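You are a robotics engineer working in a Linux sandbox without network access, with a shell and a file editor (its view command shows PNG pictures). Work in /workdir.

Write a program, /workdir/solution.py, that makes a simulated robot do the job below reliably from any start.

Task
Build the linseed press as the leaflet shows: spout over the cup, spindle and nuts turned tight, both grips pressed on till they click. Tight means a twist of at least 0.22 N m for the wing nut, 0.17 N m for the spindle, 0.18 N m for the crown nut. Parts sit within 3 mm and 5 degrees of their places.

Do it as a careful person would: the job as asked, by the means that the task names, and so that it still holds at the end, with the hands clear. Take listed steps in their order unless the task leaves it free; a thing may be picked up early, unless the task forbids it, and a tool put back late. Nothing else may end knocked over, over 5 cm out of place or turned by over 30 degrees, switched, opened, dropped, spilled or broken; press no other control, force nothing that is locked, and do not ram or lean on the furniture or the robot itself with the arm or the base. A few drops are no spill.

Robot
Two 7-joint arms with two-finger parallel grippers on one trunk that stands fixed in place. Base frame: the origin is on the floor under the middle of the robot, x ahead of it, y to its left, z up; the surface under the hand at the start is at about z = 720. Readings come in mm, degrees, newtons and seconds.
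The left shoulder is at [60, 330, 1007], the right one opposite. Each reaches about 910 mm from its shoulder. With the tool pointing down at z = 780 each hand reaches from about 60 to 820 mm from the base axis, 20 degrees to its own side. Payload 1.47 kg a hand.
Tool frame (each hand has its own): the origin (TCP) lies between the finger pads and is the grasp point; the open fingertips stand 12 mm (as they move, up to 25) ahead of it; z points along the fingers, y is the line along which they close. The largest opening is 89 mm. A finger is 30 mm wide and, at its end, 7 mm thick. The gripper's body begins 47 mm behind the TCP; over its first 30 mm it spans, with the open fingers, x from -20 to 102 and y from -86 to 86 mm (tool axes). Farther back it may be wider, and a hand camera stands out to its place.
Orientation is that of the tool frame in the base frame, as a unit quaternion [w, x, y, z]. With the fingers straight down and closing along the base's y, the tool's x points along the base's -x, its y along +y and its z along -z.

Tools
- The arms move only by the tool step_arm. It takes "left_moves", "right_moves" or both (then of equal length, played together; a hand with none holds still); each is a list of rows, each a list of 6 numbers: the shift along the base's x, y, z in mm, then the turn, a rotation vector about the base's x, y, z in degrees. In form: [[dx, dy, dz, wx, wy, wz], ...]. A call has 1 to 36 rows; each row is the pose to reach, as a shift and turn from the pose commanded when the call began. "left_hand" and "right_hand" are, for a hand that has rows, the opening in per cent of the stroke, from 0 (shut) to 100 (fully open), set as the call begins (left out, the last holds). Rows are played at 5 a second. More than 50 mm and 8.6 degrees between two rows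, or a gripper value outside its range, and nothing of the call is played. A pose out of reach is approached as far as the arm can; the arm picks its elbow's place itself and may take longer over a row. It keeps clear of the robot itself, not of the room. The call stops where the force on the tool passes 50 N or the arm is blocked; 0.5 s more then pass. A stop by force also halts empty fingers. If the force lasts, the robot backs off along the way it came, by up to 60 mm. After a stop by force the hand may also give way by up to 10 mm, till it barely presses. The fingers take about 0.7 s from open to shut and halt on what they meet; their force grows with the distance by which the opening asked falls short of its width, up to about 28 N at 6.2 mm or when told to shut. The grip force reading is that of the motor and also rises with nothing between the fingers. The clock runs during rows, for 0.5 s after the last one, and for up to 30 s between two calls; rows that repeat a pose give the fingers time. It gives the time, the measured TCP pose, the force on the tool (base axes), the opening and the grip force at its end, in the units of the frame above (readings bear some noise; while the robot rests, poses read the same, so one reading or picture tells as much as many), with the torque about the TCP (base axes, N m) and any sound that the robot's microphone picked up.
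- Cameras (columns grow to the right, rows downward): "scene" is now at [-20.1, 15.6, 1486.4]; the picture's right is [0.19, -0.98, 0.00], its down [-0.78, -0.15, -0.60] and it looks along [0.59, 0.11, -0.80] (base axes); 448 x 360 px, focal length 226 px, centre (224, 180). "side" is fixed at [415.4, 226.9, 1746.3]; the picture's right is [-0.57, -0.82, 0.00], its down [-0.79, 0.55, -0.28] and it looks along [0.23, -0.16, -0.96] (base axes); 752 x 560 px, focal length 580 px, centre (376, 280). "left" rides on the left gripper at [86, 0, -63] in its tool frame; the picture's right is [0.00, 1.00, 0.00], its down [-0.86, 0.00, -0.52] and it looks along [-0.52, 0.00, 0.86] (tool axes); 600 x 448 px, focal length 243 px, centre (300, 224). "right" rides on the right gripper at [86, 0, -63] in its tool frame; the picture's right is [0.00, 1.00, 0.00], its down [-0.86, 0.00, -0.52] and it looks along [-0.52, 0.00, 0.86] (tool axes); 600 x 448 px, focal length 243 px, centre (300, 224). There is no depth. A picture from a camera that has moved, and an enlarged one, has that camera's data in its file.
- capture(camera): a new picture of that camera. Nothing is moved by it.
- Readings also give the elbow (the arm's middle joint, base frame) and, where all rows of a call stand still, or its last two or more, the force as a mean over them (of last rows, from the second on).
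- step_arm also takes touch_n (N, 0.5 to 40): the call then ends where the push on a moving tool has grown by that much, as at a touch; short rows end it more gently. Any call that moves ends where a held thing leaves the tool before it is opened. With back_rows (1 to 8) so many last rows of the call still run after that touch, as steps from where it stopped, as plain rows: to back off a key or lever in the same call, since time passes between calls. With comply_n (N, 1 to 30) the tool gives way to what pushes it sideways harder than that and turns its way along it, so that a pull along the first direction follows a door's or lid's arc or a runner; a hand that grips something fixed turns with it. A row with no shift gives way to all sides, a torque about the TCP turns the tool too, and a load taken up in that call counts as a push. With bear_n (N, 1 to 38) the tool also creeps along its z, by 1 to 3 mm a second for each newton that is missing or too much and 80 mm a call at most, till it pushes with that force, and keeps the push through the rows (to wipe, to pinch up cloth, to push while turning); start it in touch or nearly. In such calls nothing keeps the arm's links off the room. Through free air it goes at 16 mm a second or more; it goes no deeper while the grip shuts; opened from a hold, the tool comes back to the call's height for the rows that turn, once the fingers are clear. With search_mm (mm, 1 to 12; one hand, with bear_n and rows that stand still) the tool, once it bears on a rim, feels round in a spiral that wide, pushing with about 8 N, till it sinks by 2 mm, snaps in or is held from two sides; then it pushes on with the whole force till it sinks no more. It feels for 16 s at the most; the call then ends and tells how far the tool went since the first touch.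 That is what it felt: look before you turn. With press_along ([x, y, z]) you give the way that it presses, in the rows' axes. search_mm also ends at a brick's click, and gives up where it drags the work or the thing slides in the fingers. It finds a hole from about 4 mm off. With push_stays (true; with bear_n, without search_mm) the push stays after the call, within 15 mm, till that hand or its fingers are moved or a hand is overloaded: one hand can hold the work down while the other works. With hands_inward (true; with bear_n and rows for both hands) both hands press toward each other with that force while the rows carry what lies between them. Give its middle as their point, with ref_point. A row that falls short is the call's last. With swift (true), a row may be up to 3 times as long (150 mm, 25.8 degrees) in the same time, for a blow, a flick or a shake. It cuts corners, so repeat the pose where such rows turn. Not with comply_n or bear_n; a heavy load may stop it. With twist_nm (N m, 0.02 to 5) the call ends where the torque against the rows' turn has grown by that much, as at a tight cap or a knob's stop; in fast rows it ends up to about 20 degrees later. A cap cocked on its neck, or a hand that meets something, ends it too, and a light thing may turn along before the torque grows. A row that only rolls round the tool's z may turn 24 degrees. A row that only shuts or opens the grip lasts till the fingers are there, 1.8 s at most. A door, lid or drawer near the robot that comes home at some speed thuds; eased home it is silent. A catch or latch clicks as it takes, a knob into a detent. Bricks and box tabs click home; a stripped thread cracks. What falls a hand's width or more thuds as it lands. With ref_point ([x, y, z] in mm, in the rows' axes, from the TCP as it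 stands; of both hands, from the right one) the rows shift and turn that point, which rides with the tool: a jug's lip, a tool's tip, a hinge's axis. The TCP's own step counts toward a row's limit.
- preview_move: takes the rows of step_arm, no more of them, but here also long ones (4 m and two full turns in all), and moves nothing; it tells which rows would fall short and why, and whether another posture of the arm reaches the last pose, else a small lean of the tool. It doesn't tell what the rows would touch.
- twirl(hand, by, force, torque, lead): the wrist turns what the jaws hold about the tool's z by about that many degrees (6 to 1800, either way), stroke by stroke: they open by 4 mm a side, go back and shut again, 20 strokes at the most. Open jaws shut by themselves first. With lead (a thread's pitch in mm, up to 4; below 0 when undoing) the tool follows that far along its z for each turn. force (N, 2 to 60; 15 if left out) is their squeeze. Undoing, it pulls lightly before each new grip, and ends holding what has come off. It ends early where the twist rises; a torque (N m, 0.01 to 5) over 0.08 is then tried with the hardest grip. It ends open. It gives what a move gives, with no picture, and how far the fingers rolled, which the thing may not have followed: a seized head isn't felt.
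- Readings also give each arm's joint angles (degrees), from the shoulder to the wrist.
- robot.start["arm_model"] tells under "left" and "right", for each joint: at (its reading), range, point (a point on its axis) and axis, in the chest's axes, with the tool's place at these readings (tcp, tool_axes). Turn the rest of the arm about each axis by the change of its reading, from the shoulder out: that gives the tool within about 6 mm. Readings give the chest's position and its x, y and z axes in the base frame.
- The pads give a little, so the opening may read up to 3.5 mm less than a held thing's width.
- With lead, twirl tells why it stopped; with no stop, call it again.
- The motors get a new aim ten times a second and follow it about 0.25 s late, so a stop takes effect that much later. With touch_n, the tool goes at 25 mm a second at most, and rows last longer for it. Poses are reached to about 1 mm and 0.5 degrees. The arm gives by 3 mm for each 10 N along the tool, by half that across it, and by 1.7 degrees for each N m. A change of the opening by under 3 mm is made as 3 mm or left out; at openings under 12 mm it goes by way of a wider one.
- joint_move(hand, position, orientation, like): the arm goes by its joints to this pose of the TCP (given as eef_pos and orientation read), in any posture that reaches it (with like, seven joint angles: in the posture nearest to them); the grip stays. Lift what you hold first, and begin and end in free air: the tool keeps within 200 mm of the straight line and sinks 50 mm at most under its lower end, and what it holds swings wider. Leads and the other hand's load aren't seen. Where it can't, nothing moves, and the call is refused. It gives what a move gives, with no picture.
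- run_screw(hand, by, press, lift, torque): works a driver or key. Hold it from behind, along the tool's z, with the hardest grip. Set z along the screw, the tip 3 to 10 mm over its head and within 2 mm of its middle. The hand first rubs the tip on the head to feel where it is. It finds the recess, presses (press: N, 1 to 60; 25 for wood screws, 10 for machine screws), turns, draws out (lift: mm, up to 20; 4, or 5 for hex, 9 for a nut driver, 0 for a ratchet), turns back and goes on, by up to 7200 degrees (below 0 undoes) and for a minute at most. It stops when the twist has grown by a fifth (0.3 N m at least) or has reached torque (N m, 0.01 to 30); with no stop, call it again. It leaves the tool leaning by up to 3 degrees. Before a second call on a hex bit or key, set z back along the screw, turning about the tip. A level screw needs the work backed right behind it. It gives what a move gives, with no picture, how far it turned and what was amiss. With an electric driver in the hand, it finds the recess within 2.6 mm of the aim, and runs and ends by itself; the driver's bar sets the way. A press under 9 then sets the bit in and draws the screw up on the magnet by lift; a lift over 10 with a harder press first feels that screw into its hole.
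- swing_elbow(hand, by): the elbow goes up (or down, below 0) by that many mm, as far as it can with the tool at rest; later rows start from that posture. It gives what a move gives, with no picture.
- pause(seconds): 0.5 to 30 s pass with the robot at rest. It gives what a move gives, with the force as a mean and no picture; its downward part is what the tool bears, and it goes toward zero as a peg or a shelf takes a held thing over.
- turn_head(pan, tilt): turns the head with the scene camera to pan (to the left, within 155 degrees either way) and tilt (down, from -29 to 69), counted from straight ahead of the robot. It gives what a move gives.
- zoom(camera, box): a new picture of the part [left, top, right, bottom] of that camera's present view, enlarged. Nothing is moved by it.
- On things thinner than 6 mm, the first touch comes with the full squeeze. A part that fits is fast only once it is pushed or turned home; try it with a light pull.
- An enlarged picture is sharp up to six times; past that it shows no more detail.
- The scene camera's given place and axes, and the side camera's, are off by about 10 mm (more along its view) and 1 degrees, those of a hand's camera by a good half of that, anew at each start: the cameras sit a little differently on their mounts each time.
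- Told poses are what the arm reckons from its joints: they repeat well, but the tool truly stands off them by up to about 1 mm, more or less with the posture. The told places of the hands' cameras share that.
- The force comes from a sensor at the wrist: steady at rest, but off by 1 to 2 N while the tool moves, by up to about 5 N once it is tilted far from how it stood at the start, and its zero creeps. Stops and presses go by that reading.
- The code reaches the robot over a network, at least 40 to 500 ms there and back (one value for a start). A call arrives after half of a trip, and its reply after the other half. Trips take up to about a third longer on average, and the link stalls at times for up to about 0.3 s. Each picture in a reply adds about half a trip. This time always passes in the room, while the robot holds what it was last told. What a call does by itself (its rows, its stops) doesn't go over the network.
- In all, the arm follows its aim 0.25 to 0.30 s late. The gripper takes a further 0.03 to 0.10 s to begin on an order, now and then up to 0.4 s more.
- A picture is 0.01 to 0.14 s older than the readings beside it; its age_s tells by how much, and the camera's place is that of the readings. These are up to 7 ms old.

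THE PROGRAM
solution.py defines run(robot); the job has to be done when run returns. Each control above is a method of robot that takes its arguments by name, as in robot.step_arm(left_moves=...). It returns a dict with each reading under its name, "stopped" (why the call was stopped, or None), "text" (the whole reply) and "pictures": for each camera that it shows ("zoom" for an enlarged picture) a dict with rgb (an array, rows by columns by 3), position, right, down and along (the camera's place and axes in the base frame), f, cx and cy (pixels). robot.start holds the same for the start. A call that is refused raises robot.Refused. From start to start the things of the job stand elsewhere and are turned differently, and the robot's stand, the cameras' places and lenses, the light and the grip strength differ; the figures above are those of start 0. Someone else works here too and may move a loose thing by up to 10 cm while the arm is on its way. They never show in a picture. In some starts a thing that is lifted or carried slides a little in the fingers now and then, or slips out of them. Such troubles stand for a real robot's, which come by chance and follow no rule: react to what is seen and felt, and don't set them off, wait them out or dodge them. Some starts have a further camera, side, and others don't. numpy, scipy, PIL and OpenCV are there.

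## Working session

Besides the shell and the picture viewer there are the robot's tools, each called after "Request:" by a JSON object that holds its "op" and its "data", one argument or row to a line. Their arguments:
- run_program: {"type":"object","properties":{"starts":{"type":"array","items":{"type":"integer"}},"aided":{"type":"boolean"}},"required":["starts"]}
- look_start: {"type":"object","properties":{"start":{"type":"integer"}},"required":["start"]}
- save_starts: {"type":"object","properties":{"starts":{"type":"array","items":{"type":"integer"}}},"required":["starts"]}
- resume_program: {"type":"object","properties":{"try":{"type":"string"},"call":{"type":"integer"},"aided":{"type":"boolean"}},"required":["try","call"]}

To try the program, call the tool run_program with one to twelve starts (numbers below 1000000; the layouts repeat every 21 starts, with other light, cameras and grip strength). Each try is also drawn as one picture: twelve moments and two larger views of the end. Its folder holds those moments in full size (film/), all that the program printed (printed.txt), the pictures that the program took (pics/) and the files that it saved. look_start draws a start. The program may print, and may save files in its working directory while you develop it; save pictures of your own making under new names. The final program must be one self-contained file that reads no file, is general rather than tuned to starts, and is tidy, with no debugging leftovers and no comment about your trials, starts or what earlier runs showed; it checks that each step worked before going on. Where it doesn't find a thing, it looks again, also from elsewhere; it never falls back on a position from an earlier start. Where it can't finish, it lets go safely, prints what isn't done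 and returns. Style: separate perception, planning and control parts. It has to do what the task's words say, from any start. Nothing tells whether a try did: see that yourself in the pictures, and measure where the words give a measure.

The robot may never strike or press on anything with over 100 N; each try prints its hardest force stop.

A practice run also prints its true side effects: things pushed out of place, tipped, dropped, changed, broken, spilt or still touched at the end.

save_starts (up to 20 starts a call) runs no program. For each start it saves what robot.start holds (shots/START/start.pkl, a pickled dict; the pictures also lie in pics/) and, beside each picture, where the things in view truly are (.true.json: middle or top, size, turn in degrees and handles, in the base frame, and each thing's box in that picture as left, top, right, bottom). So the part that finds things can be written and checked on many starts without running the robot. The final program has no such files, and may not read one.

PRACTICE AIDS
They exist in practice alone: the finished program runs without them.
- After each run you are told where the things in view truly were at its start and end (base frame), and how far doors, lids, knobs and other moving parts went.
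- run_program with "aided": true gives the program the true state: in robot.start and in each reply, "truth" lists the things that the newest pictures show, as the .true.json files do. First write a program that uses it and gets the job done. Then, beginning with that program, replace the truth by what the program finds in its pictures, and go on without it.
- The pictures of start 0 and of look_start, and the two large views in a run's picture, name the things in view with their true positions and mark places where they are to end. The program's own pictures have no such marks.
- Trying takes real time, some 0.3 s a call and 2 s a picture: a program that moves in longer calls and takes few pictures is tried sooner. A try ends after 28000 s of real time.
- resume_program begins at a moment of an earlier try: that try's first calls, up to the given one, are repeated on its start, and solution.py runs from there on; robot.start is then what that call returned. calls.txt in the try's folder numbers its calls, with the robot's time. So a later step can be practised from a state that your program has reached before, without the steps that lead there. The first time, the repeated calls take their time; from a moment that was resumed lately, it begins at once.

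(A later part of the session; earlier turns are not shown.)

```bash
cd /workdir && ls && wc -l src/*.py && cat mk && cat dev/run.py | head -80
```

```text
dev
lg
mk
pics
runs
shots
solution.py
src
start0
   291 src/a_geometry.py
   181 src/b_parts.py
   270 src/c_edges.py
   268 src/d_detect.py
   133 src/e_eyes.py
   242 src/f_planning.py
   254 src/g_grasps.py
   127 src/h_arms.py
   131 src/i_scene.py
   113 src/j_steps.py
   348 src/k_hands.py
   195 src/l_fitter.py
   166 src/m_job.py
  2719 total
#!/bin/bash
# usage: mk '{"until":3}'  -> dev build;  mk final -> final build
cd /workdir
if [ "$1" = final ]; then cat src/*.py > solution.py; else echo "${1:-{\}}" > dev/cfg.json; cat src/*.py dev/hooks.py dev/run.py > solution.py; fi
python3 -m py_compile solution.py && rm -rf __pycache__

def _wrap_fit(name):
    f = globals()[name]
    def g(views, shape, pose, *a, **k):
        DEPTH[0] += 1
        try: fit = f(views, shape, pose, *a, **k)
        finally: DEPTH[0] -= 1
        caller = sys._getframe(1).f_code.co_name
        if not DEPTH[0] and caller not in ('sight', 'score_in', 'calibrate'):
            vs = views if isinstance(views, list) else [views]
            sh = shape.shape if isinstance(shape, Kind) else shape
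            nm = next((k_.name for k_ in KINDS if k_.shape is sh), 'guide')
            if name == 'identify':
                LOG('  FIT identify', nm, 'spot', pose, *((f'{fit.score:.2f} n={fit.points}', 'mid', apply(fit.pose, sh.middle), 'lean %.0f' % lean(fit.pose)) if fit else ('NONE',)))
                for i, v in enumerate(vs): DRAW(v, [(sh, fit.pose)] if fit else [], f'identify{i} {nm}: {fit and round(fit.score, 2)}')
                return fit
            p0 = pose @ a[0] if name == 'sight_in_hand' else (pose[0] if isinstance(pose, list) else pose)
            d = apply(fit.pose, sh.middle) - apply(p0, sh.middle); w = rotation_vector(fit.pose @ inverse(p0))
            LOG('  FIT', caller, nm, f'{fit.score:.2f} n={fit.points}', 'at', fit.pose[:3, 3].round(1), 'd', d.round(1), 'w', w.round(1), *(('yaw %.1f' % yaw(fit.pose),) if name == 'refine_in_all' else ()))
            if name != 'refine_in_all': DRAW(vs[0], [(sh, fit.pose)], f'{caller} {nm}: {fit.score:.2f}')
        return fit
    globals()[name] = g
DEPTH = [0]
for _n in ('refine', 'locate', 'sight_in_hand', 'follow', 'identify', 'refine_in_all'): _wrap_fit(_n)
_plan = plan_transfer
def plan_transfer(kind, *a, **k):
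    t = time.process_time(); p = _plan(kind, *a, **k)
    LOG('PLAN', kind.name, f'{time.process_time()-t:.1f}s', p and (p.side, round(float(p.cost), 1), 'lean', round(180 - lean(p.source @ p.grasp.pose)), round(180 - lean(p.target @ p.grasp.pose)), 'tcp', p.grasp.pose[:3, 3].round().tolist(), 'w', p.grasp.width, 'from', p.source[:3, 3].round().tolist(), 'to', p.target[:3, 3].round().tolist(), round(lean(p.target)), float(p.pick_opening), float(p.release_opening)))
    return p
def _log_result(cls, name, fmt):
    f = getattr(cls, name)
    def g(self, *a, **k):
        r = f(self, *a, **k); LOG('  ' + name.upper(), fmt(self, r, *a)); return r
    setattr(cls, name, g)
_log_result(Fitter, 'lower', lambda s, r, step, seat: f'{r} {s.hands.load.pose[2, 3] - seat[2, 3]:.1f} (short {step.short})')
_log_result(Fitter, 'tighten', lambda s, r, t: f'{r:.2f}')
_log_result(Scene, 'hints', lambda s, r, *a: [p.round().tolist() for p in r[:5]])
_log_result(Scene, 'take_stock', lambda s, r, *a: {k.name: n for k, n in s.missing().items()})
_log_result(Eye, 'calibrate', lambda s, r: f'{r:.2f}')
_T = Trouble.__init__
TROUBLES = []
def _ti(self, *a):
    LOG('TROUBLE', *a); 'found no way' in str(a[0]) or TROUBLES.append(f'{CALLS[0]}:' + ' '.join(str(a[0]).replace('the ', '').split()[:4])); _T(self, *a)
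Trouble.__init__ = _ti
_do = Job.do
class Enough(BaseException): pass
def checkpoint(job):
    h = job.hands; l = h.load
    pickle.dump(dict(scene=dump_scene(job.scene), mounts={s: a_.eye.mount for s, a_ in h.arms.items()}, aims={s: a_.aim for s, a_ in h.arms.items()}, start=ORIG[0], calls=CALLS[0], done=job.done, arm=h.arm.side,
                     load=l and (l.thing.kind.name, l.thing.rested, l.in_hand, l.grasp.pose, l.grasp.width, l.target, l.opening, l.tries)), open(f'ck_{CALLS[0]}.pkl', 'wb'))
def _do2(self, step, *a, **k):
    JOB[0] = self; checkpoint(self)
    LOG('=========== STEP', self.done, step.kind.name, 'cpu %.0f' % time.process_time(), 'wall %.0f' % (time.time() - T0))
    if self.done >= CFG.get('until', 99): raise Enough()
    return _do(self, step, *a, **k)
Job.do = _do2
_back = Hands.back_off
def _back2(self):
    if JOB[0]: checkpoint(JOB[0])
    if len(TROUBLES) > CFG.get('troubles', 12): raise Enough()
    return _back(self)
Hands.back_off = _back2
CFG = json.load(open('/workdir/dev/cfg.json')); ORIG = [None]; JOB = [None]; T0 = time.time()
def run(robot):
    ck = pickle.load(open('/workdir/runs/' + CFG['resume'], 'rb')) if CFG.get('resume') else None
    ORIG[0] = ck['start'] if ck else dict(robot.start)
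    spy = Spy(robot, ORIG[0]); job = JOB[0] = Job(spy); h = job.hands
    try:
        if ck:
            CALLS[0] = ck['calls']; job.scene.__dict__.update(load_scene(ck['scene']).__dict__)
            job.done = ck.get('done', len(job.scene.built)); h.arm = h.arms[ck.get('arm', 'right')]
            for s, a in h.arms.items(): a.eye.mount = ck['mounts'][s]
            CALLS[0] += 1; h.link.readings = robot.pause(seconds=0.5)
            for s, a in h.arms.items(): a.aim = ck['aims'][s] if 'aims' in ck else a.pose
            if ck.get('load'):
                n, p, ih, gp, gw, tg, op, tr = ck['load']
                h.load = Load(h.arm, Thing(KIND[n], p), Transfer(0, h.arm.side, Grasp(gp, gw), p, 0, tg, op), ih); h.load.tries = tr
            if CFG.get('back'): h.back_off()
        if CFG.get('script'): exec(open('/workdir/dev/' + CFG['script']).read(), dict(globals(), job=job, hands=h, scene=job.scene, robot=spy))
        else: job.run()
```

```bash
cd /workdir && cat src/m_job.py
```

```text
# =============================================================================
# Control: the job
# =============================================================================

ATTEMPTS = 9  # for each step


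class Job:
    """Goes through the leaflet step by step, and looks and tries again after any trouble."""

    def __init__(self, robot):
        self.hands = Hands(robot)
        self.scene = self.hands.scene
        self.fitter = Fitter(self.hands)
        self.shifts_left = collections.Counter({kind: 4 for kind in KINDS})
        self.done = 0

    def persist(self, action, *arguments):
        for attempt in range(ATTEMPTS):
            try:
                if attempt:
                    self.hands.back_off()
                return action(*arguments)
            except Trouble:
                if attempt == ATTEMPTS - 1:
                    raise

    def find_lost(self, step):
        """Seeks what has slipped or is gone. The part for this step may be on its guide."""
        hands, scene = self.hands, self.scene
        while scene.lost and not hands.load:
            lost, seat, thing = scene.lost[0], step.seat_pose(scene), None
            kind = lost.kind
            if kind is step.kind and norm((lost.middle - seat[:3, 3])[:2]) < 25:
                guesses = [shift(z=height) @ seat @ turn(z=angle) for height in {0, step.short / 2, step.short}
                           for angle in range(0, kind.period if step.thread and kind.period else 1, 15)]
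                thing = hands.examine(kind, seat[:3, 3], guesses)
            thing = thing or hands.seek(lost)
            scene.lost.pop(0)
            height = thing and step.height_of(thing.pose, scene)
            if kind is step.kind and height is not None and -4 < height < (0 if step.drops else step.short) + 4.5:
                thing.rest_at(frame(seat[:3, 3] + max(height - 1, 0) * Z * bool(step.thread or step.snaps),
                                    turn(z=yaw(thing.pose if step.thread else seat))))
                scene.built.append(thing)
            elif thing:
                scene.add(thing)

    def free(self, things):
        """Does something to make one of these parts easier to take. Tells whether there was anything to do."""
        hands, scene = self.hands, self.scene
        if any(hands.move_aside(thing) for thing in things):
            return True
        for thing in things:
            others = sorted((other for other in scene.loose if other is not thing and other.kind.holds),
                            key=lambda other: norm(other.middle - thing.middle) - other.kind.shape.radius)
            if hands.staging_plan(thing, *others):
                needless = []
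                for other in reversed(others[:6]):
                    rest = [some for some in others if some is not other and some not in needless]
                    needless += [other] * bool(hands.staging_plan(thing, *rest))
                if any(hands.move_aside(other) for other in others[:6] if other not in needless):
                    return True
        return any(hands.draw_near(thing) for thing in things)

    def fetch(self, step):
        """Gets a part for this step into a hand, with a grasp that suits its seat."""
        hands, scene = self.hands, self.scene
        for turn_number in range(5):
            things = [thing for thing in scene.loose if thing.kind is step.kind]
            if not things and not scene.lost:
                scene.lost.append(Thing(step.kind, scene.base.pose @ shift(0, 100)))
            if scene.lost:
                raise Trouble(f"the {step.kind.name} has to be sought")
            plans = [(hands.plan(thing, step.site(scene)), thing) for thing in things]
            plan, thing = min(((plan, thing) for plan, thing in plans if plan), key=lambda entry: entry[0].cost, default=(None, None))
            easy = plan and (turn_number or plan.cost < 23 + 0.05 * lean(thing.pose))
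            if easy or (plan and not hands.move_aside(thing)):
                return hands.take(thing, plan)
            if not plan and not self.free(things):
                break
        raise Trouble(f"there is no way to take the {step.kind.name}")

    def attempt(self, step):
        hands, scene, fitter = self.hands, self.scene, self.fitter
        load, home = hands.load, False
        if load:
            load.tries += 1
            if load.thing.kind is not step.kind or load.tries > 2 or not load.aim_at(step.site(scene), scene.terrain()):
                hands.put_aside()
        self.find_lost(step)
        if len(scene.built) == self.done:
            if not hands.load:
                self.make_room()
                if step.turned:
                    fitter.read_turn(step)
                self.fetch(step)
            home = fitter.insert(step)
        try:
            if step.thread:
                fitter.screw(step)
            elif step.snaps and not home:
                fitter.press(step)
            fitter.check(step)
        except Trouble:
            scene.lose(scene.built[-1])
            raise

    def do(self, step):
        self.persist(self.attempt, step)
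        self.done += 1

    def prepare(self):
        self.hands.survey(first=True)
        if not self.scene.base:
            raise Trouble("the base is nowhere to be seen")

    def draw_base_near(self):
        """Draws the base a little nearer if a rod stands out of reach, past no loose part."""
        hands, scene = self.hands, self.scene
        plan = base_haul(scene, hands.chains)
        if plan:
            swept = Terrain(scene.unknown, [scene.base.points + share * plan.way for share in (0.5, 1)])
            for thing in [thing for thing in scene.loose if swept.room(thing.points[::10] + 14 * Z, 12).min() < 0]:
                if thing.kind.holds:
                    hands.move_aside(thing)
            hands.haul(scene.base, plan)
            hands.find_press()

    def make_room(self):
        """Moves the parts that the press would hem in, as far as they can be got at by now."""
        things = hemmed_in(self.scene, self.hands.chains, [kind for kind in KINDS if self.shifts_left[kind] > 0])
        self.shifts_left = collections.Counter({thing.kind: self.shifts_left[thing.kind] for thing in things})
        for thing in things:
            self.shifts_left[thing.kind] -= self.hands.move_aside(thing) or self.hands.draw_near(thing)

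    def clear_off(self):
        """Lets go safely of anything held and takes both hands away."""
        hands = self.hands
        if hands.load:
            hands.put_aside()
        hands.park(hands.arm)
        for arm in hands.arms.values():
            hands.park(arm)

    def run(self):
        try:
            if not self.scene.base:
                self.prepare()
            if not self.done:
                self.draw_base_near()
            for step in STEPS[self.done:]:
                self.do(step)
            print("The press is built.")
        except Trouble as trouble:
            print(f"Stopped because {trouble}. Not fitted:", ", ".join(step.kind.name for step in STEPS[self.done:]))
            self.hands.back_off()
        try:
            self.persist(self.clear_off)
        except Trouble as trouble:
            print(f"The hands could not be taken away because {trouble}.")


def run(robot):
    Job(robot).run()
```

```bash
cd /workdir && cat src/k_hands.py
```

```text
# =============================================================================
# Control: looking, taking, carrying and setting down
# =============================================================================

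def station(x, y, z=TABLE + 450):
    """The tool pose from which the camera at that point looks down on the table, clear of the fingers."""
    axes = turn(z=180) @ DOWN @ turn(y=18)
    return frame(np.array([x, y, z]) - apply(axes, CAMERA_MOUNT[:3, 3]), axes)


class Load:
    """A part between the fingers of an arm, and the plan for it."""

    def __init__(self, arm, thing, plan, in_hand):
        self.arm, self.thing, self.in_hand = arm, thing, in_hand
        self.grasp, self.target, self.opening = plan.grasp, plan.target, plan.release_opening
        self.tries = 0

    @property
    def pose(self):
        return self.arm.pose @ self.in_hand

    @property
    def blocker(self):
        return self.thing.kind.shape, self.pose

    def tool_for(self, pose, period):
        """The tool pose that gives the part this pose, with as little turning as the period allows."""
        now = self.arm.aim @ self.in_hand
        if period:
            pose = min(alike(period, pose), key=lambda other: distance(other, now)[1])
        else:
            pose = frame(pose[:3, 3], rotation(swing(now[:3, 2], pose[:3, 2])) @ now[:3, :3])
        return pose @ inverse(self.in_hand)

    def aim_at(self, site, terrain):
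        """Plans anew for the part as it is held now. Tells whether it can go to the site so."""
        self.grasp = Grasp(inverse(self.in_hand), self.grasp.width)
        (cost,), (self.target,), (self.opening,) = site.rate(self.arm.chain, [self.grasp], terrain, np.array([99.0]))
        return np.isfinite(cost)


class Hands:
    """Both arms at work on the scene. One of them works at a time."""

    def __init__(self, robot):
        self.link = Link(robot)
        self.arms = {side: Arm(self.link, side) for side in ("left", "right")}
        self.chains = {side: arm.chain for side, arm in self.arms.items()}
        self.arm = self.arms["left"]
        self.scene = Scene()
        self.load = None

    def watch(self, stopped):
        """Raises where a move has lost its load, or should have been free and was stopped."""
        load = self.load
        if load and (load.arm.width < load.grasp.width - 6 or "left the tool" in self.link.readings["text"]):
            load.thing.pose, self.load = load.pose, None
            self.scene.lose(load.thing)
            raise Trouble(f"the {load.thing.kind.name} slipped out of the fingers")
        if stopped:
            raise Trouble(stopped)

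    def router(self, arm, opening=None):
        load = apply(self.load.in_hand, self.load.thing.kind.shape.surface[::5]) if self.load else np.zeros((0, 3))
        return Router(arm.chain, self.scene.terrain(), arm.width if self.load or not opening else opening, load)

    def come_over(self, arm, goal):
        """Goes to where the way on to the goal is straight."""
        router = self.router(arm)
        ends = router.route(arm.aim, goal)
        if ends:
            (first, _), (last, angles) = ends
            if distance(arm.aim, first)[0] > 3:
                self.watch(arm.move(first))
            return self.watch(arm.swing(last, angles))
        first, last = router.top_of(arm.aim), router.top_of(goal)
        postures = router.detour(first, last)
        if postures is None:
            raise Trouble("there is no free way")
        self.watch(arm.move(first))
        for pose, angles in zip([*arm.chain.forward(postures)[0][:-1], last], postures):
            self.watch(arm.swing(pose, angles))

    def travel(self, arm, goal, openings=()):
        """Goes to a pose. There the fingers get the first of the openings that they have ample room for, or the last."""
        terrain = self.scene.terrain()
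        suited = [opening for opening in openings if hand_clear(goal[None], (opening,), terrain, 1)[0]] + list(openings[-1:])
        if suited and suited[0] < arm.width - 3:
            self.watch(arm.move(self.router(arm).top_of(arm.aim)))
            arm.open_to(suited[0])
        self.come_over(arm, goal)
        self.watch(arm.move(goal, 25, settle=2))
        if suited and suited[0] > arm.width + 3:
            arm.open_to(suited[0])

    def park(self, arm):
        rest = station(400, 480 * np.sign(arm.chain.shoulder[1]))
        if distance(arm.aim, rest)[0] > 30:
            self.come_over(arm, rest)

    def use(self, side):
        """The arm of that side, with the other one out of its way."""
        for arm in self.arms.values():
            if arm.side != side:
                self.park(arm)
        self.arm = self.arms[side]
        return self.arm

    def back_off(self):
        """Gets the working hand clear after a trouble: with its load if that comes along, else open."""
        arm, load = self.arm, self.load
        if load:
            points = apply(load.pose, load.thing.kind.shape.surface[::10])
            stopped = arm.rise(max(HOVER - self.scene.terrain().room(points, 1.5).min(), 0), 5, touch_n=15)
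            self.watch(None)
            if not stopped or norm(arm.force) < 8:
                return
            load.thing.pose, self.load = load.pose, None
            self.scene.lose(load.thing)
        arm.open_to(min(arm.width + 14, STROKE))
        arm.rise(35, 10)

    def survey(self, first=False):
        """Looks the whole table over. Gives sharp views of it."""
        sharp, whole = [], []
        for arm in self.arms.values():
            if first:
                arm.rise(max(TABLE + 360 - arm.pose[2, 3], 0))
            else:
                self.park(arm)
                arm.open_to(STROKE)
        for x in (750, 440):
            for arm in self.arms.values():
                self.watch(arm.swing_to(station(x, 240 * np.sign(arm.chain.shoulder[1]))))
                if first and x == 750:
                    arm.eye.calibrate()
                sharp.append(arm.eye.wide())
                if first:
                    whole.append(arm.eye.whole())
        if first:
            self.scene.take_stock(sharp)
            self.scene.unknown = unknown_heights(whole, self.scene.things)
        return sharp

    def look_from(self, spot, ranges, other_than=None, subject=None):
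        """Brings a camera to where it sees a spot freely, from another side than a view did. Gives that eye."""
        poses, ways = viewpoints(spot, ranges)
        cameras = poses[:, :3, 3] + poses[:, :3, :3] @ CAMERA_MOUNT[:3, 3]
        costs = 0.04 * np.degrees(np.arccos(np.clip(-ways[:, 2], -1, 1))) + 0.008 * np.linalg.norm(cameras - spot, axis=1)
        if other_than:
            costs += 0.3 * np.maximum(40 - np.degrees(np.arccos(np.clip(ways @ unit(spot - other_than.eye), -1, 1))), 0)
        options = []
        for arm in [self.load.arm] if self.load else self.arms.values():
            totals = costs + self.router(arm, STROKE).rate(poses) + 0.003 * np.linalg.norm(poses[:, :3, 3] - arm.aim[:3, 3], axis=1)
            options += [(totals[k], k, arm.side) for k in np.argsort(totals)[:40] if np.isfinite(totals[k])]
        if not options:
            raise Trouble("no camera gets a view of that spot")
        patch = spot + [(0, 0, 8), (12, 0, 8), (-12, 0, 8), (0, 12, 8), (0, -12, 8)]
        near = [(shape, inverse(pose)) for shape, pose in self.scene.blockers(subject) if norm((pose[:3, 3] - spot)[:2]) < 200]

        def cost(option):
            hidden = [shape.hides(apply(back, patch), apply(back, cameras[option[1]])) for shape, back in near]
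            return option[0] + 6 * np.any([np.zeros(len(patch)), *hidden], axis=0).mean()

        _, k, side = min(options, key=cost)
        arm = self.use(side)
        self.travel(arm, poses[k], () if self.load else (STROKE,))
        return arm.eye

    def two_views(self, spot, radius, subject=None):
        """Close views of all within the radius of a spot, from two sides."""
        views = []
        for _ in range(2):
            eye = self.look_from(spot, (170 + radius, 250 + radius), views[0] if views else None, subject)
            views.append(eye.close_up(spot[None], radius, self.scene.blockers(subject)))
        return views

    def examine(self, kind, spot, guesses=(), subject=None):
        """The part of that kind that lies in whatever way on the surface at a spot, or None."""
        views = self.two_views(spot + 8 * Z, kind.shape.radius + 25, subject)
        fit = identify(views, kind, spot, guesses)
        return fit and Thing(kind, fit.pose, fit.score, studied=True)

    def search(self, kind, near):
        """Seeks a part: round a spot, then all over the table. Gives it, unless taking stock has found it."""
        scene, count, tried, doubtful = self.scene, self.scene.missing().get(kind, 0), [], []
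        for look in (lambda: [self.look_from(np.append(near[:2], TABLE), (380, 440)).wide()], self.survey):
            views = look()
            scene.take_stock(views, except_for=kind)
            if scene.missing().get(kind, 0) < max(count, 1):
                return None
            fresh = [spot for spot in scene.hints(views, kind, near) if all(norm(spot - other) > 15 for other in tried)]
            for spot in fresh[:3]:
                tried.append(spot)
                thing = self.examine(kind, spot)
                if thing and thing.convincing:
                    return thing
                if thing and not scene.is_cluttered(thing.middle):
                    doubtful.append(thing)
        if not doubtful:
            raise Trouble(f"the {kind.name} is nowhere to be seen")
        return max(doubtful, key=lambda thing: thing.score)

    def seek(self, lost):
        """Looks for a lost part where it last rested, if it left the hand near there, and then elsewhere."""
        points = apply(lost.rested, lost.kind.shape.surface)
        spot = np.append(apply(lost.rested, lost.kind.shape.middle)[:2], points[:, 2].min())
        if norm((lost.middle - spot)[:2]) < 40:
            thing = self.examine(lost.kind, spot, [lost.rested])
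            if thing and thing.convincing:
                return thing
        return self.search(lost.kind, lost.middle)

    def find_press(self):
        """Seeks the base round where it was."""
        scene, base = self.scene, self.scene.base
        eye = self.look_from(base.pose[:3, 3] + 20 * Z, (420, 480), subject=base)
        held = [self.load.blocker] if self.load else []
        poses = [turned_about(base.pose, base.middle, angle * Z) for angle in range(-48, 49, 4)]
        fit = locate([eye.whole(held)], BASE.shape, poses, 130, (4, 4, 0.7, 0, 0, 3), keep=6)
        if fit.evidence > 10:
            scene.move_base(fit.pose)
        if not scene.look_at_press(eye, held):
            raise Trouble("the base is nowhere to be seen")

    def plan(self, thing, target):
        terrain = self.scene.terrain(thing)
        return plan_transfer(thing.kind, picking_site(thing, terrain), target, terrain, self.chains)

    def staging_plan(self, thing, *without):
        """A way to lay a part where it is easier to take, were some other things not there."""
        terrain = self.scene.terrain(thing, *without)
        return plan_transfer(thing.kind, picking_site(thing, terrain), staging_site(thing, terrain), terrain, self.chains)

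    def grip(self, arm, goal, plan, kind):
        """Comes down over a part, in the plane of the pads, and shuts the fingers on it."""
        up = unit(Z - goal[2, 1] * goal[:3, 1])
        self.watch(arm.move(moved(goal, 40 * up), 15, opening=plan.pick_opening))
        if arm.move(goal, 5, settle=1, touch_n=5) and arm.pose[2, 3] > goal[2, 3] + 1.5:
            raise Trouble(f"the fingers met something beside the {kind.name}")
        held = arm.pinch(plan.grasp.width) if kind.soft else arm.shut_on(plan.grasp.width)
        if not held:
            raise Trouble(f"the {kind.name} is not properly between the fingers")

    def take(self, thing, plan):
        """Looks at the thing from over it, grips it as planned and lifts it."""
        scene, grasp, before = self.scene, plan.grasp, thing.pose
        arm, rise = self.use(plan.side), picking_site(thing, scene.terrain(thing)).rise
        self.travel(arm, shift(z=rise) @ plan.source @ grasp.pose, (STROKE, plan.pick_opening))
        if not scene.look_at(arm.eye, thing):
            scene.lose(thing)
            raise Trouble(f"the {thing.kind.name} is not where it was")
        if max(distance(before, thing.pose)) > 9:
            raise Trouble(f"the {thing.kind.name} has moved")
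        source = thing.pose @ inverse(before) @ plan.source
        try:
            self.grip(arm, source @ grasp.pose, plan, thing.kind)
        except Trouble:
            scene.lose(thing)
            raise
        scene.loose.remove(thing)
        in_hand = inverse(arm.pose) @ source
        self.load = Load(arm, thing, plan, moved(in_hand, (inverse(grasp.pose) - in_hand)[1, 3] * Y))
        self.watch(arm.rise(rise, 10))

    def carry_over(self, pose):
        """Carries the load, low over the table as far as may be, to where it can come straight down to a pose."""
        arm, goal = self.arm, pose @ inverse(self.load.in_hand)
        foot = self.router(arm).foot(arm.aim, goal)
        if foot is not None:
            self.come_over(arm, foot)
        self.come_over(arm, goal)

    def look_in_hand(self):
        """Follows the load as it slides in the fingers."""
        load, arm = self.load, self.arm
        view = arm.eye.close_up(apply(load.pose, load.thing.kind.shape.surface[::20]), 8, self.scene.blockers())
        fit = sight_in_hand(view, load.thing.kind, arm.pose, load.in_hand)
        if fit.sure:
            load.in_hand = inverse(arm.pose) @ fit.pose

    def let_go(self, rise):
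        load, self.load = self.load, None
        self.arm.open_to(load.opening)
        self.arm.rise(rise, 15, settle=1)

    def set_down(self):
        """Sets the load on the table as planned."""
        load, arm = self.load, self.arm
        thing, pose = load.thing, load.target
        self.travel(arm, shift(z=25) @ pose @ inverse(load.in_hand))
        self.look_in_hand()
        goal = load.tool_for(pose, thing.kind.period)
        self.watch(arm.move(shift(z=10) @ goal, 10))
        arm.move(shift(z=-3) @ goal, 1.5, touch_n=3)
        self.watch(None)
        self.let_go(45)
        tips_upright = lean(pose) < 40
        thing.rest_at(frame((*pose[:2, 3], TABLE), rotation(swing(pose[:3, 2], Z)) @ pose[:3, :3]) if tips_upright else pose)
        thing.studied = False
        self.scene.add(thing)

    def put_aside(self):
        """Frees the hand of its load: onto a bare spot, or else back to where it lay."""
        load, terrain = self.load, self.scene.terrain()
        if not load.aim_at(staging_site(load.thing, terrain), terrain):
            load.target, load.opening = load.thing.rested, load.grasp.opening(RELEASE_GAPS[-1])
        self.set_down()

    def move_aside(self, thing):
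        """Lays a part where it is easier to take. Tells whether there is a way to."""
        plan = self.staging_plan(thing)
        if plan:
            self.take(thing, plan)
            self.set_down()
        return bool(plan)

    def haul(self, thing, plan):
        """Draws a thing over the table as planned. Where it ends has to be seen anew."""
        scene, arm, middle = self.scene, self.use(plan.side), thing.middle
        self.travel(arm, shift(z=40) @ plan.pose, (plan.opening,))
        if thing is not scene.base and not scene.look_at(arm.eye, thing):
            return
        goal = moved(plan.pose, (thing.middle - middle) * (1, 1, 0))
        arm.move(shift(z=8) @ goal, 5, touch_n=5)
        arm.move(shift(z=0 if plan.opening else -7) @ goal, 1.5, settle=1, touch_n=5)
        if arm.pose[2, 3] < goal[2, 3] + 4:
            arm.open_to(0)
            arm.move(moved(arm.aim, plan.way + (Z if plan.opening else -0.7 * Z)), 5, settle=1)
            thing.rest_at(moved(thing.pose, (arm.pose - goal)[:3, 3] * (1, 1, 0)))
            arm.open_to(min(arm.width + 20, plan.opening))
        arm.rise(40, 10)

    def draw_near(self, thing):
        """Turns or rakes a part that no hand can lift as it lies. Tells whether there is a way to."""
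        lies_long = thing.kind.period == 180 or 60 < lean(thing.pose) < 120
        plan = lies_long and straddle(thing, self.scene.terrain, self.chains) or rake(thing, self.scene.terrain, self.chains)
        if plan:
            self.haul(thing, plan)
            self.scene.lose(thing)
            found = self.seek(thing)
            self.scene.lost.remove(thing)
            if found:
                self.scene.add(found)
        return bool(plan)
```

```bash
cd /workdir && cat src/l_fitter.py src/h_arms.py
```

```text
# =============================================================================
# Control: fitting a part to the press
# =============================================================================

FIRMEST_PUSH = 45.0  # N


class Fitter:
    """Puts parts in, screws or presses them home, and checks that they sit."""

    def __init__(self, hands):
        self.hands, self.scene = hands, hands.scene
        self.presses = collections.Counter()

    def read_turn(self, step):
        """Finds how the guide of this step stands turned."""
        carrier, shape = step.carrier(self.scene), step.turned
        views = self.hands.two_views(apply(carrier.pose, shape.middle), shape.radius + 8, carrier)
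        rough = [fit for view in views
                 for fit in sweep(view, shape, [carrier.pose @ turn(z=angle) for angle in range(0, 180, 4)], 2.5, keep=4)]
        fit = max((refine_in_all(views, shape, fit.pose, (1, 1, 1, 0, 0, 5)) for fit in rough), key=lambda fit: fit.score)
        carrier.rest_at(frame(carrier.pose[:3, 3], fit.pose))

    def line_up(self, step):
        """Looks at the held part and its guide. Gives the pose that the part is to have."""
        hands, scene, load = self.hands, self.scene, self.hands.load
        hands.look_in_hand()
        length, angle = distance(load.in_hand, inverse(load.grasp.pose))
        if length > 5 or angle > 8:
            raise Trouble(f"the {step.kind.name} has slid in the fingers")
        guide = step.guide_pose(scene)
        view = hands.arm.eye.close_up(apply(guide, step.guide.surface[::20]), 5,
                                      scene.blockers(step.carrier(scene)) + [load.blocker])
        turning = {BASE.shape: 1.5, RODS: 0.6, BAR.shape: 1.5}.get(step.guide, 0)
        fit = follow(view, step.guide, guide, 5, (1.5, 1.5, 0.4, 0, 0, turning))
        if fit.sure:
            return fit.pose @ step.seat
        if fit.points > 60 and fit.score < 0.45 and not load.tries:
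            hands.find_press()
            raise Trouble(f"the place for the {step.kind.name} is not clearly seen")
        return guide @ step.seat

    def lower(self, step, seat):
        """Lowers the held part into its seat, feeling for the way in. Tells whether it has got there."""
        hands, arm, load = self.hands, self.hands.arm, self.hands.load
        goal = load.tool_for(seat, step.period)
        floor = step.short if step.drops else -4

        def left():
            return load.pose[2, 3] - seat[2, 3] - step.short

        def sink_to(level, stride):
            stopped = arm.move(shift(z=level) @ goal, stride, touch_n=4)
            hands.watch(None)
            return stopped

        hands.watch(arm.move(shift(z=step.entry + 5) @ goal, 5, settle=2))
        stopped = sink_to(max(step.entry - 8, floor), 1.5)
        if not stopped and step.entry - 8 > step.short + 12:
            stopped = sink_to(step.short + 6, 5)
        if not stopped and step.entry - 8 > floor:
            stopped = sink_to(floor, 1.5)
        before = np.inf
        while stopped and 2.5 < left() < before - 20:
            before = left()
            arm.play(np.zeros((2, 6)), bear_n=6 if step.kind.soft else 8, search_mm=3, press_along=[0, 0, -1])
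            hands.watch(None)
        most = np.clip(step.entry - step.short - 1.2, 3, 5)
        if not -6 < left() < most:
            hands.look_in_hand()
        return -6 < left() < most

    def insert(self, step):
        """Brings the load onto its guide. A part with a thread stays in the fingers if they can turn it so."""
        hands, scene, arm, load = self.hands, self.scene, self.hands.arm, self.hands.load
        hover, before = shift(z=step.entry + HOVER) @ load.target, scene.base.pose
        hands.carry_over(hover)
        if not scene.look_at_press(arm.eye, [load.blocker]):
            hands.find_press()
            raise Trouble("the base has moved")
        hands.watch(arm.move(scene.base.pose @ inverse(before) @ hover @ inverse(load.in_hand), 25, settle=2))
        seat = self.line_up(step)
        clicks, there = hands.link.clicks, self.lower(step, seat)
        clicked = step.snaps and hands.link.clicks > clicks
        if not (clicked or there):
            raise Trouble(f"the {step.kind.name} does not go into its place")
        thing, held = load.thing, load.grasp.pose
        level = step.seat_pose(scene)[2, 3] + (0 if step.drops or clicked else step.short)
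        thing.rest_at(frame((*seat[:2, 3], level), turn(z=yaw(load.pose if step.thread else seat))))
        if step.thread and lean(held) > 176 and norm(held[:2, 3]) < 1.5 and load.grasp.width == step.kind.holds[0].width:
            hands.load = None
        else:
            hands.let_go(40)
        scene.built.append(thing)
        return clicked or not (step.thread or step.snaps)

    def reach_for(self, thing, poses, opening, costs=0.0):
        """Brings the fingers, so far open, over a part of the press and looks. Gives the best of the tool poses."""
        hands, scene, top = self.hands, self.scene, thing.kind.shape.high[2] * Z
        costs = {side: costs + 2 * (arm is not hands.arm) for side, arm in hands.arms.items()}
        found = best_reach(poses, costs, opening, scene.terrain(thing), hands.chains, ((0, 0, 35),))
        if not found:
            raise Trouble(f"no hand can get over the {thing.kind.name}")
        arm, goal = hands.use(found[0]), poses[found[1]]
        hands.travel(arm, shift(z=35) @ goal, (opening,))
        view = arm.eye.close_up(thing.points[::20], 10, scene.blockers(thing))
        fit = follow(view, thing.kind.shape, thing.pose, 6, (2, 2, 1.5, 1.5, 1.5, 5 * bool(thing.kind.period)))
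        return moved(goal, apply(fit.pose, top) - apply(thing.pose, top)) if fit.sure else goal

    def new_grip(self, thread, centre):
        """Opens the fingers, turns them back round the part, and shuts them upright with the TCP at centre."""
        hands, arm = self.hands, self.hands.arm
        arm.open_to(thread.opening)
        hands.watch(arm.roll(-thread.stroke if thread.stroke == 180 else arm.roll_left - thread.stroke))
        arm.aim = arm.pose
        hands.watch(arm.move(frame(centre, rotation(swing(arm.aim[:3, 2], -Z)) @ arm.aim[:3, :3]), settle=1))
        arm.open_to(0)

    def tighten(self, thread):
        """Turns on in small steps while the twist rises. Tells the twist that two readings bore out."""
        arm, twists = self.hands.arm, [0.0]
        while len(twists) < 22 and min(twists[-2:]) < thread.aim and (len(twists) < 8 or max(twists) > 0.14):
            self.hands.watch(arm.roll(3))
            twists.append(arm.twist)
        return sorted(twists)[-2]

    def screw(self, step):
        """Turns the part down its thread, stroke by stroke, until it is tight."""
        hands, thing, thread, hold = self.hands, self.scene.built[-1], step.thread, step.kind.holds[0]
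        if not -4.5 < hands.arm.width - hold.width < 2:
            poses = fingertips_at(apply(thing.pose, (hold.span[0] + 1.5) * Z), hold.width, yaw(thing.pose) + np.array(hold.turns))
            goal = self.reach_for(thing, poses, thread.opening)
            hands.arm.move(goal, 5, settle=1, touch_n=5)
            hands.arm.open_to(0)
        arm, travel = hands.arm, thing.pose[2, 3] - step.seat_pose(self.scene)[2, 3]
        top, turned, twist = arm.pose[2, 3], 0.0, 0.0
        while twist < 1.25 * thread.enough and turned * thread.pitch < 360 * (travel + 4):
            if not -4.5 < arm.width - hold.width < 6:
                raise Trouble(f"the {step.kind.name} is not properly between the fingers")
            stroke, before = max(arm.roll_left, 10), arm.roll_left
            sink = np.clip(arm.aim[2, 3] - top + travel, 0, thread.pitch * stroke / 360)
            stopped = arm.roll(stroke, stride=14, twist_nm=0.2, **(dict(sink=sink) if turned else dict(bear_n=3)))
            turned += max(before - arm.roll_left, 20)
            centre = np.append(arm.pose[:2, 3], top - min(turned * thread.pitch / 360, travel))
            if stopped and arm.roll_left < 70:
                self.new_grip(thread, centre)
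            if stopped:
                twist = max(twist, self.tighten(thread))
            if twist < 1.25 * thread.enough and arm.roll_left < 110:
                self.new_grip(thread, centre)
        if twist < 1.1 * thread.enough:
            raise Trouble(f"the {step.kind.name} does not come tight")
        thing.rest_at(frame(step.seat_pose(self.scene)[:3, 3], turn(z=yaw(arm.pose))))
        arm.open_to(thread.opening + 10)
        arm.rise(40, settle=1)

    def press(self, step):
        """Presses the part down its pin with the shut fingertips until it clicks."""
        hands, thing = self.hands, self.scene.built[-1]
        leans, angles = (0, 15, -15, 30), range(0, 360, 30)
        poses = fingertips_at(apply(thing.pose, thing.kind.shape.high[2] * Z), 0, angles, leans)
        goal = self.reach_for(thing, poses, 0, 0.2 * np.abs(np.repeat(leans, len(angles))))
        arm, clicks = hands.arm, hands.link.clicks
        hands.watch(arm.move(shift(z=8) @ goal, 10))
        unloaded = arm.force
        arm.move(shift(z=-8) @ goal, 1.5, touch_n=4)
        while hands.link.clicks == clicks and arm.pose[2, 3] > goal[2, 3] - 9:
            push = arm.force - unloaded
            if push[2] > FIRMEST_PUSH or arm.move(moved(arm.aim, (*0.4 * push[:2], -2.5)), settle=1):
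                break
        arm.move(shift(z=35) @ goal, 10)
        arm.open_to(50)
        self.presses[step] += 1
        if hands.link.clicks == clicks and self.presses[step] < 3:
            raise Trouble(f"the {step.kind.name} has not clicked")
        if hands.link.clicks == clicks:
            print(f"No click was heard from a {step.kind.name}.")
        thing.rest_at(step.seat_pose(self.scene))

    def check(self, step):
        """Makes sure that the part sits in its place, with a look from the hand and more looks if need be."""
        hands, scene, thing, kind = self.hands, self.scene, self.scene.built[-1], step.kind
        view = hands.arm.eye.close_up(thing.points[::20], 10, scene.blockers(thing))
        turns = range(-30, 31, 10) if step.thread and kind.period else (0,)
        fit = follow(view, kind.shape, thing.pose, 5, (2, 2, 2, 1.5, 1.5, 4 * bool(kind.period)), turns)
        height = step.height_of(fit.pose, scene)
        if fit.sure and height is not None and abs(height - 1) < 3.5:
            return
        guesses = [thing.pose, fit.pose, shift(z=step.short or 4) @ thing.pose]
        seen = hands.examine(kind, thing.pose[:3, 3], guesses, subject=thing)
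        height = seen and step.height_of(seen.pose, scene)
        if not ((fit.score > 0.35 and not seen) or (height is not None and abs(height - 1) < 3.5)):
            raise Trouble(f"the {kind.name} does not sit in its place")


# =============================================================================
# Control: the arms
# =============================================================================

class Trouble(Exception):
    """A step did not go as planned; the job looks again and tries anew."""


class Link:
    """The robot, with the newest readings that it sent and the number of clicks that it has heard."""

    def __init__(self, robot):
        self.robot, self.readings, self.clicks = robot, robot.start, 0

    def call(self, control, **arguments):
        try:
            self.readings = getattr(self.robot, control)(**arguments)
        except self.robot.Refused as refusal:
            raise Trouble(f"{control} was refused: {refusal}") from refusal
        self.clicks += bool(re.search("heard:.*(click|snap)", self.readings["text"]))
        return self.readings


class Arm:
    """One arm with its hand and camera."""

    def __init__(self, link, side):
        self.link, self.side = link, side
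        self.chain = Chain(link.robot.start, side)
        self.eye = Eye(link.robot, self)
        self.aim = self.pose

    def reading(self, name):
        return np.array(self.link.readings[f"{self.side}_{name}"], float)

    @property
    def pose(self):
        return frame(self.reading("eef_pos"), Rotation.from_quat(np.roll(self.reading("orientation"), -1)).as_matrix())

    @property
    def width(self):
        return float(self.reading("gripper_width"))

    @property
    def force(self):
        return self.reading("contact_force")

    @property
    def twist(self):
        """The torque that holds the tool back from turning clockwise, seen from above."""
        return float(self.reading("moment")[2])

    def act(self, control, aim=None, **arguments):
        """Makes a call that moves this arm towards aim. Tells why it was stopped, or None."""
        reply = self.link.call(control, **arguments)
        fell_short = aim is not None and "out of reach" in reply["text"]
        self.aim = self.pose if reply["stopped"] or fell_short or aim is None else aim
        if fell_short and max(distance(self.pose, aim)) > 4:
            return reply["stopped"] or "the arm does not reach that far"
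        return reply["stopped"]

    def play(self, rows, opening=None, **options):
        """Plays rows of shifts and turns."""
        rows = np.round(rows, 3)
        options[f"{self.side}_moves"] = rows.tolist()
        if opening is not None:
            options[f"{self.side}_hand"] = float(np.clip(100 * opening / STROKE, 0, 100))
        aim = frame(self.aim[:3, 3] + rows[-1, :3], rotation(rows[-1, 3:]) @ self.aim[:3, :3])
        return self.act("step_arm", None if "bear_n" in options else aim, **options)

    def move(self, goal, stride=35.0, settle=0, **options):
        """Goes straight to a pose, by at most stride in each row, and rests there for `settle` rows."""
        while True:
            way = np.append(goal[:3, 3] - self.aim[:3, 3], rotation_vector(goal @ inverse(self.aim)))
            count = int(max(norm(way[:3]) / stride, norm(way[3:]) / 7.5)) + 1
            shares = np.minimum(np.arange(1, count + settle + 1) / count, 1)
            stopped = self.play(np.outer(shares, way)[:36], **options)
            if stopped or count <= 36:
                return stopped

    def rise(self, height, stride=25.0, **options):
        return self.move(moved(self.aim, height * Z), stride, **options)

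    @property
    def roll_left(self):
        """How far the wrist can still turn clockwise, seen from above, with some to spare."""
        return 140 - self.chain.roll_sense * float(self.reading("joint angles")[6])

    def roll(self, angle, sink=0.0, stride=18.0, **options):
        """Turns clockwise, seen from above, about the tool's own axis."""
        count = int(abs(angle) / stride) + 1
        return self.play(np.outer(np.arange(1, count + 1) / count, [0, 0, -sink, *(angle * self.aim[:3, 2])]), **options)

    def open_to(self, opening):
        return self.play(np.zeros((1, 6)), opening)

    def shut_on(self, width):
        """Shuts the fingers. Tells whether they have met something of that width."""
        self.open_to(0)
        return -4.5 < self.width - width < 2

    def pinch(self, width):
        """Takes something soft of that width with a few newtons. Tells whether it is felt."""
        for squeeze in (2.0, 3.0, 4.0):
            self.play(np.zeros((3, 6)), width - squeeze)
            if self.reading("gripper_force") > 1.8:
                return self.width - width < 2
            self.open_to(width + 4)
        return False

    def swing(self, goal, angles, splits=2):
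        """Goes by the joints, in two halves where the whole way is refused."""
        quaternion = np.roll(Rotation.from_matrix(goal[:3, :3]).as_quat(), 1)
        try:
            return self.act("joint_move", goal, hand=self.side, position=goal[:3, 3].tolist(),
                            orientation=quaternion.tolist(), like=angles.tolist())
        except Trouble:
            if not splits:
                raise
        half = (self.reading("joint angles") + angles) / 2
        return (self.swing(self.chain.forward(half[None])[0][0], half, splits - 1)
                or self.swing(goal, angles, splits - 1))

    def swing_to(self, goal):
        return self.swing(goal, self.chain.solve([goal])[0][0])
```

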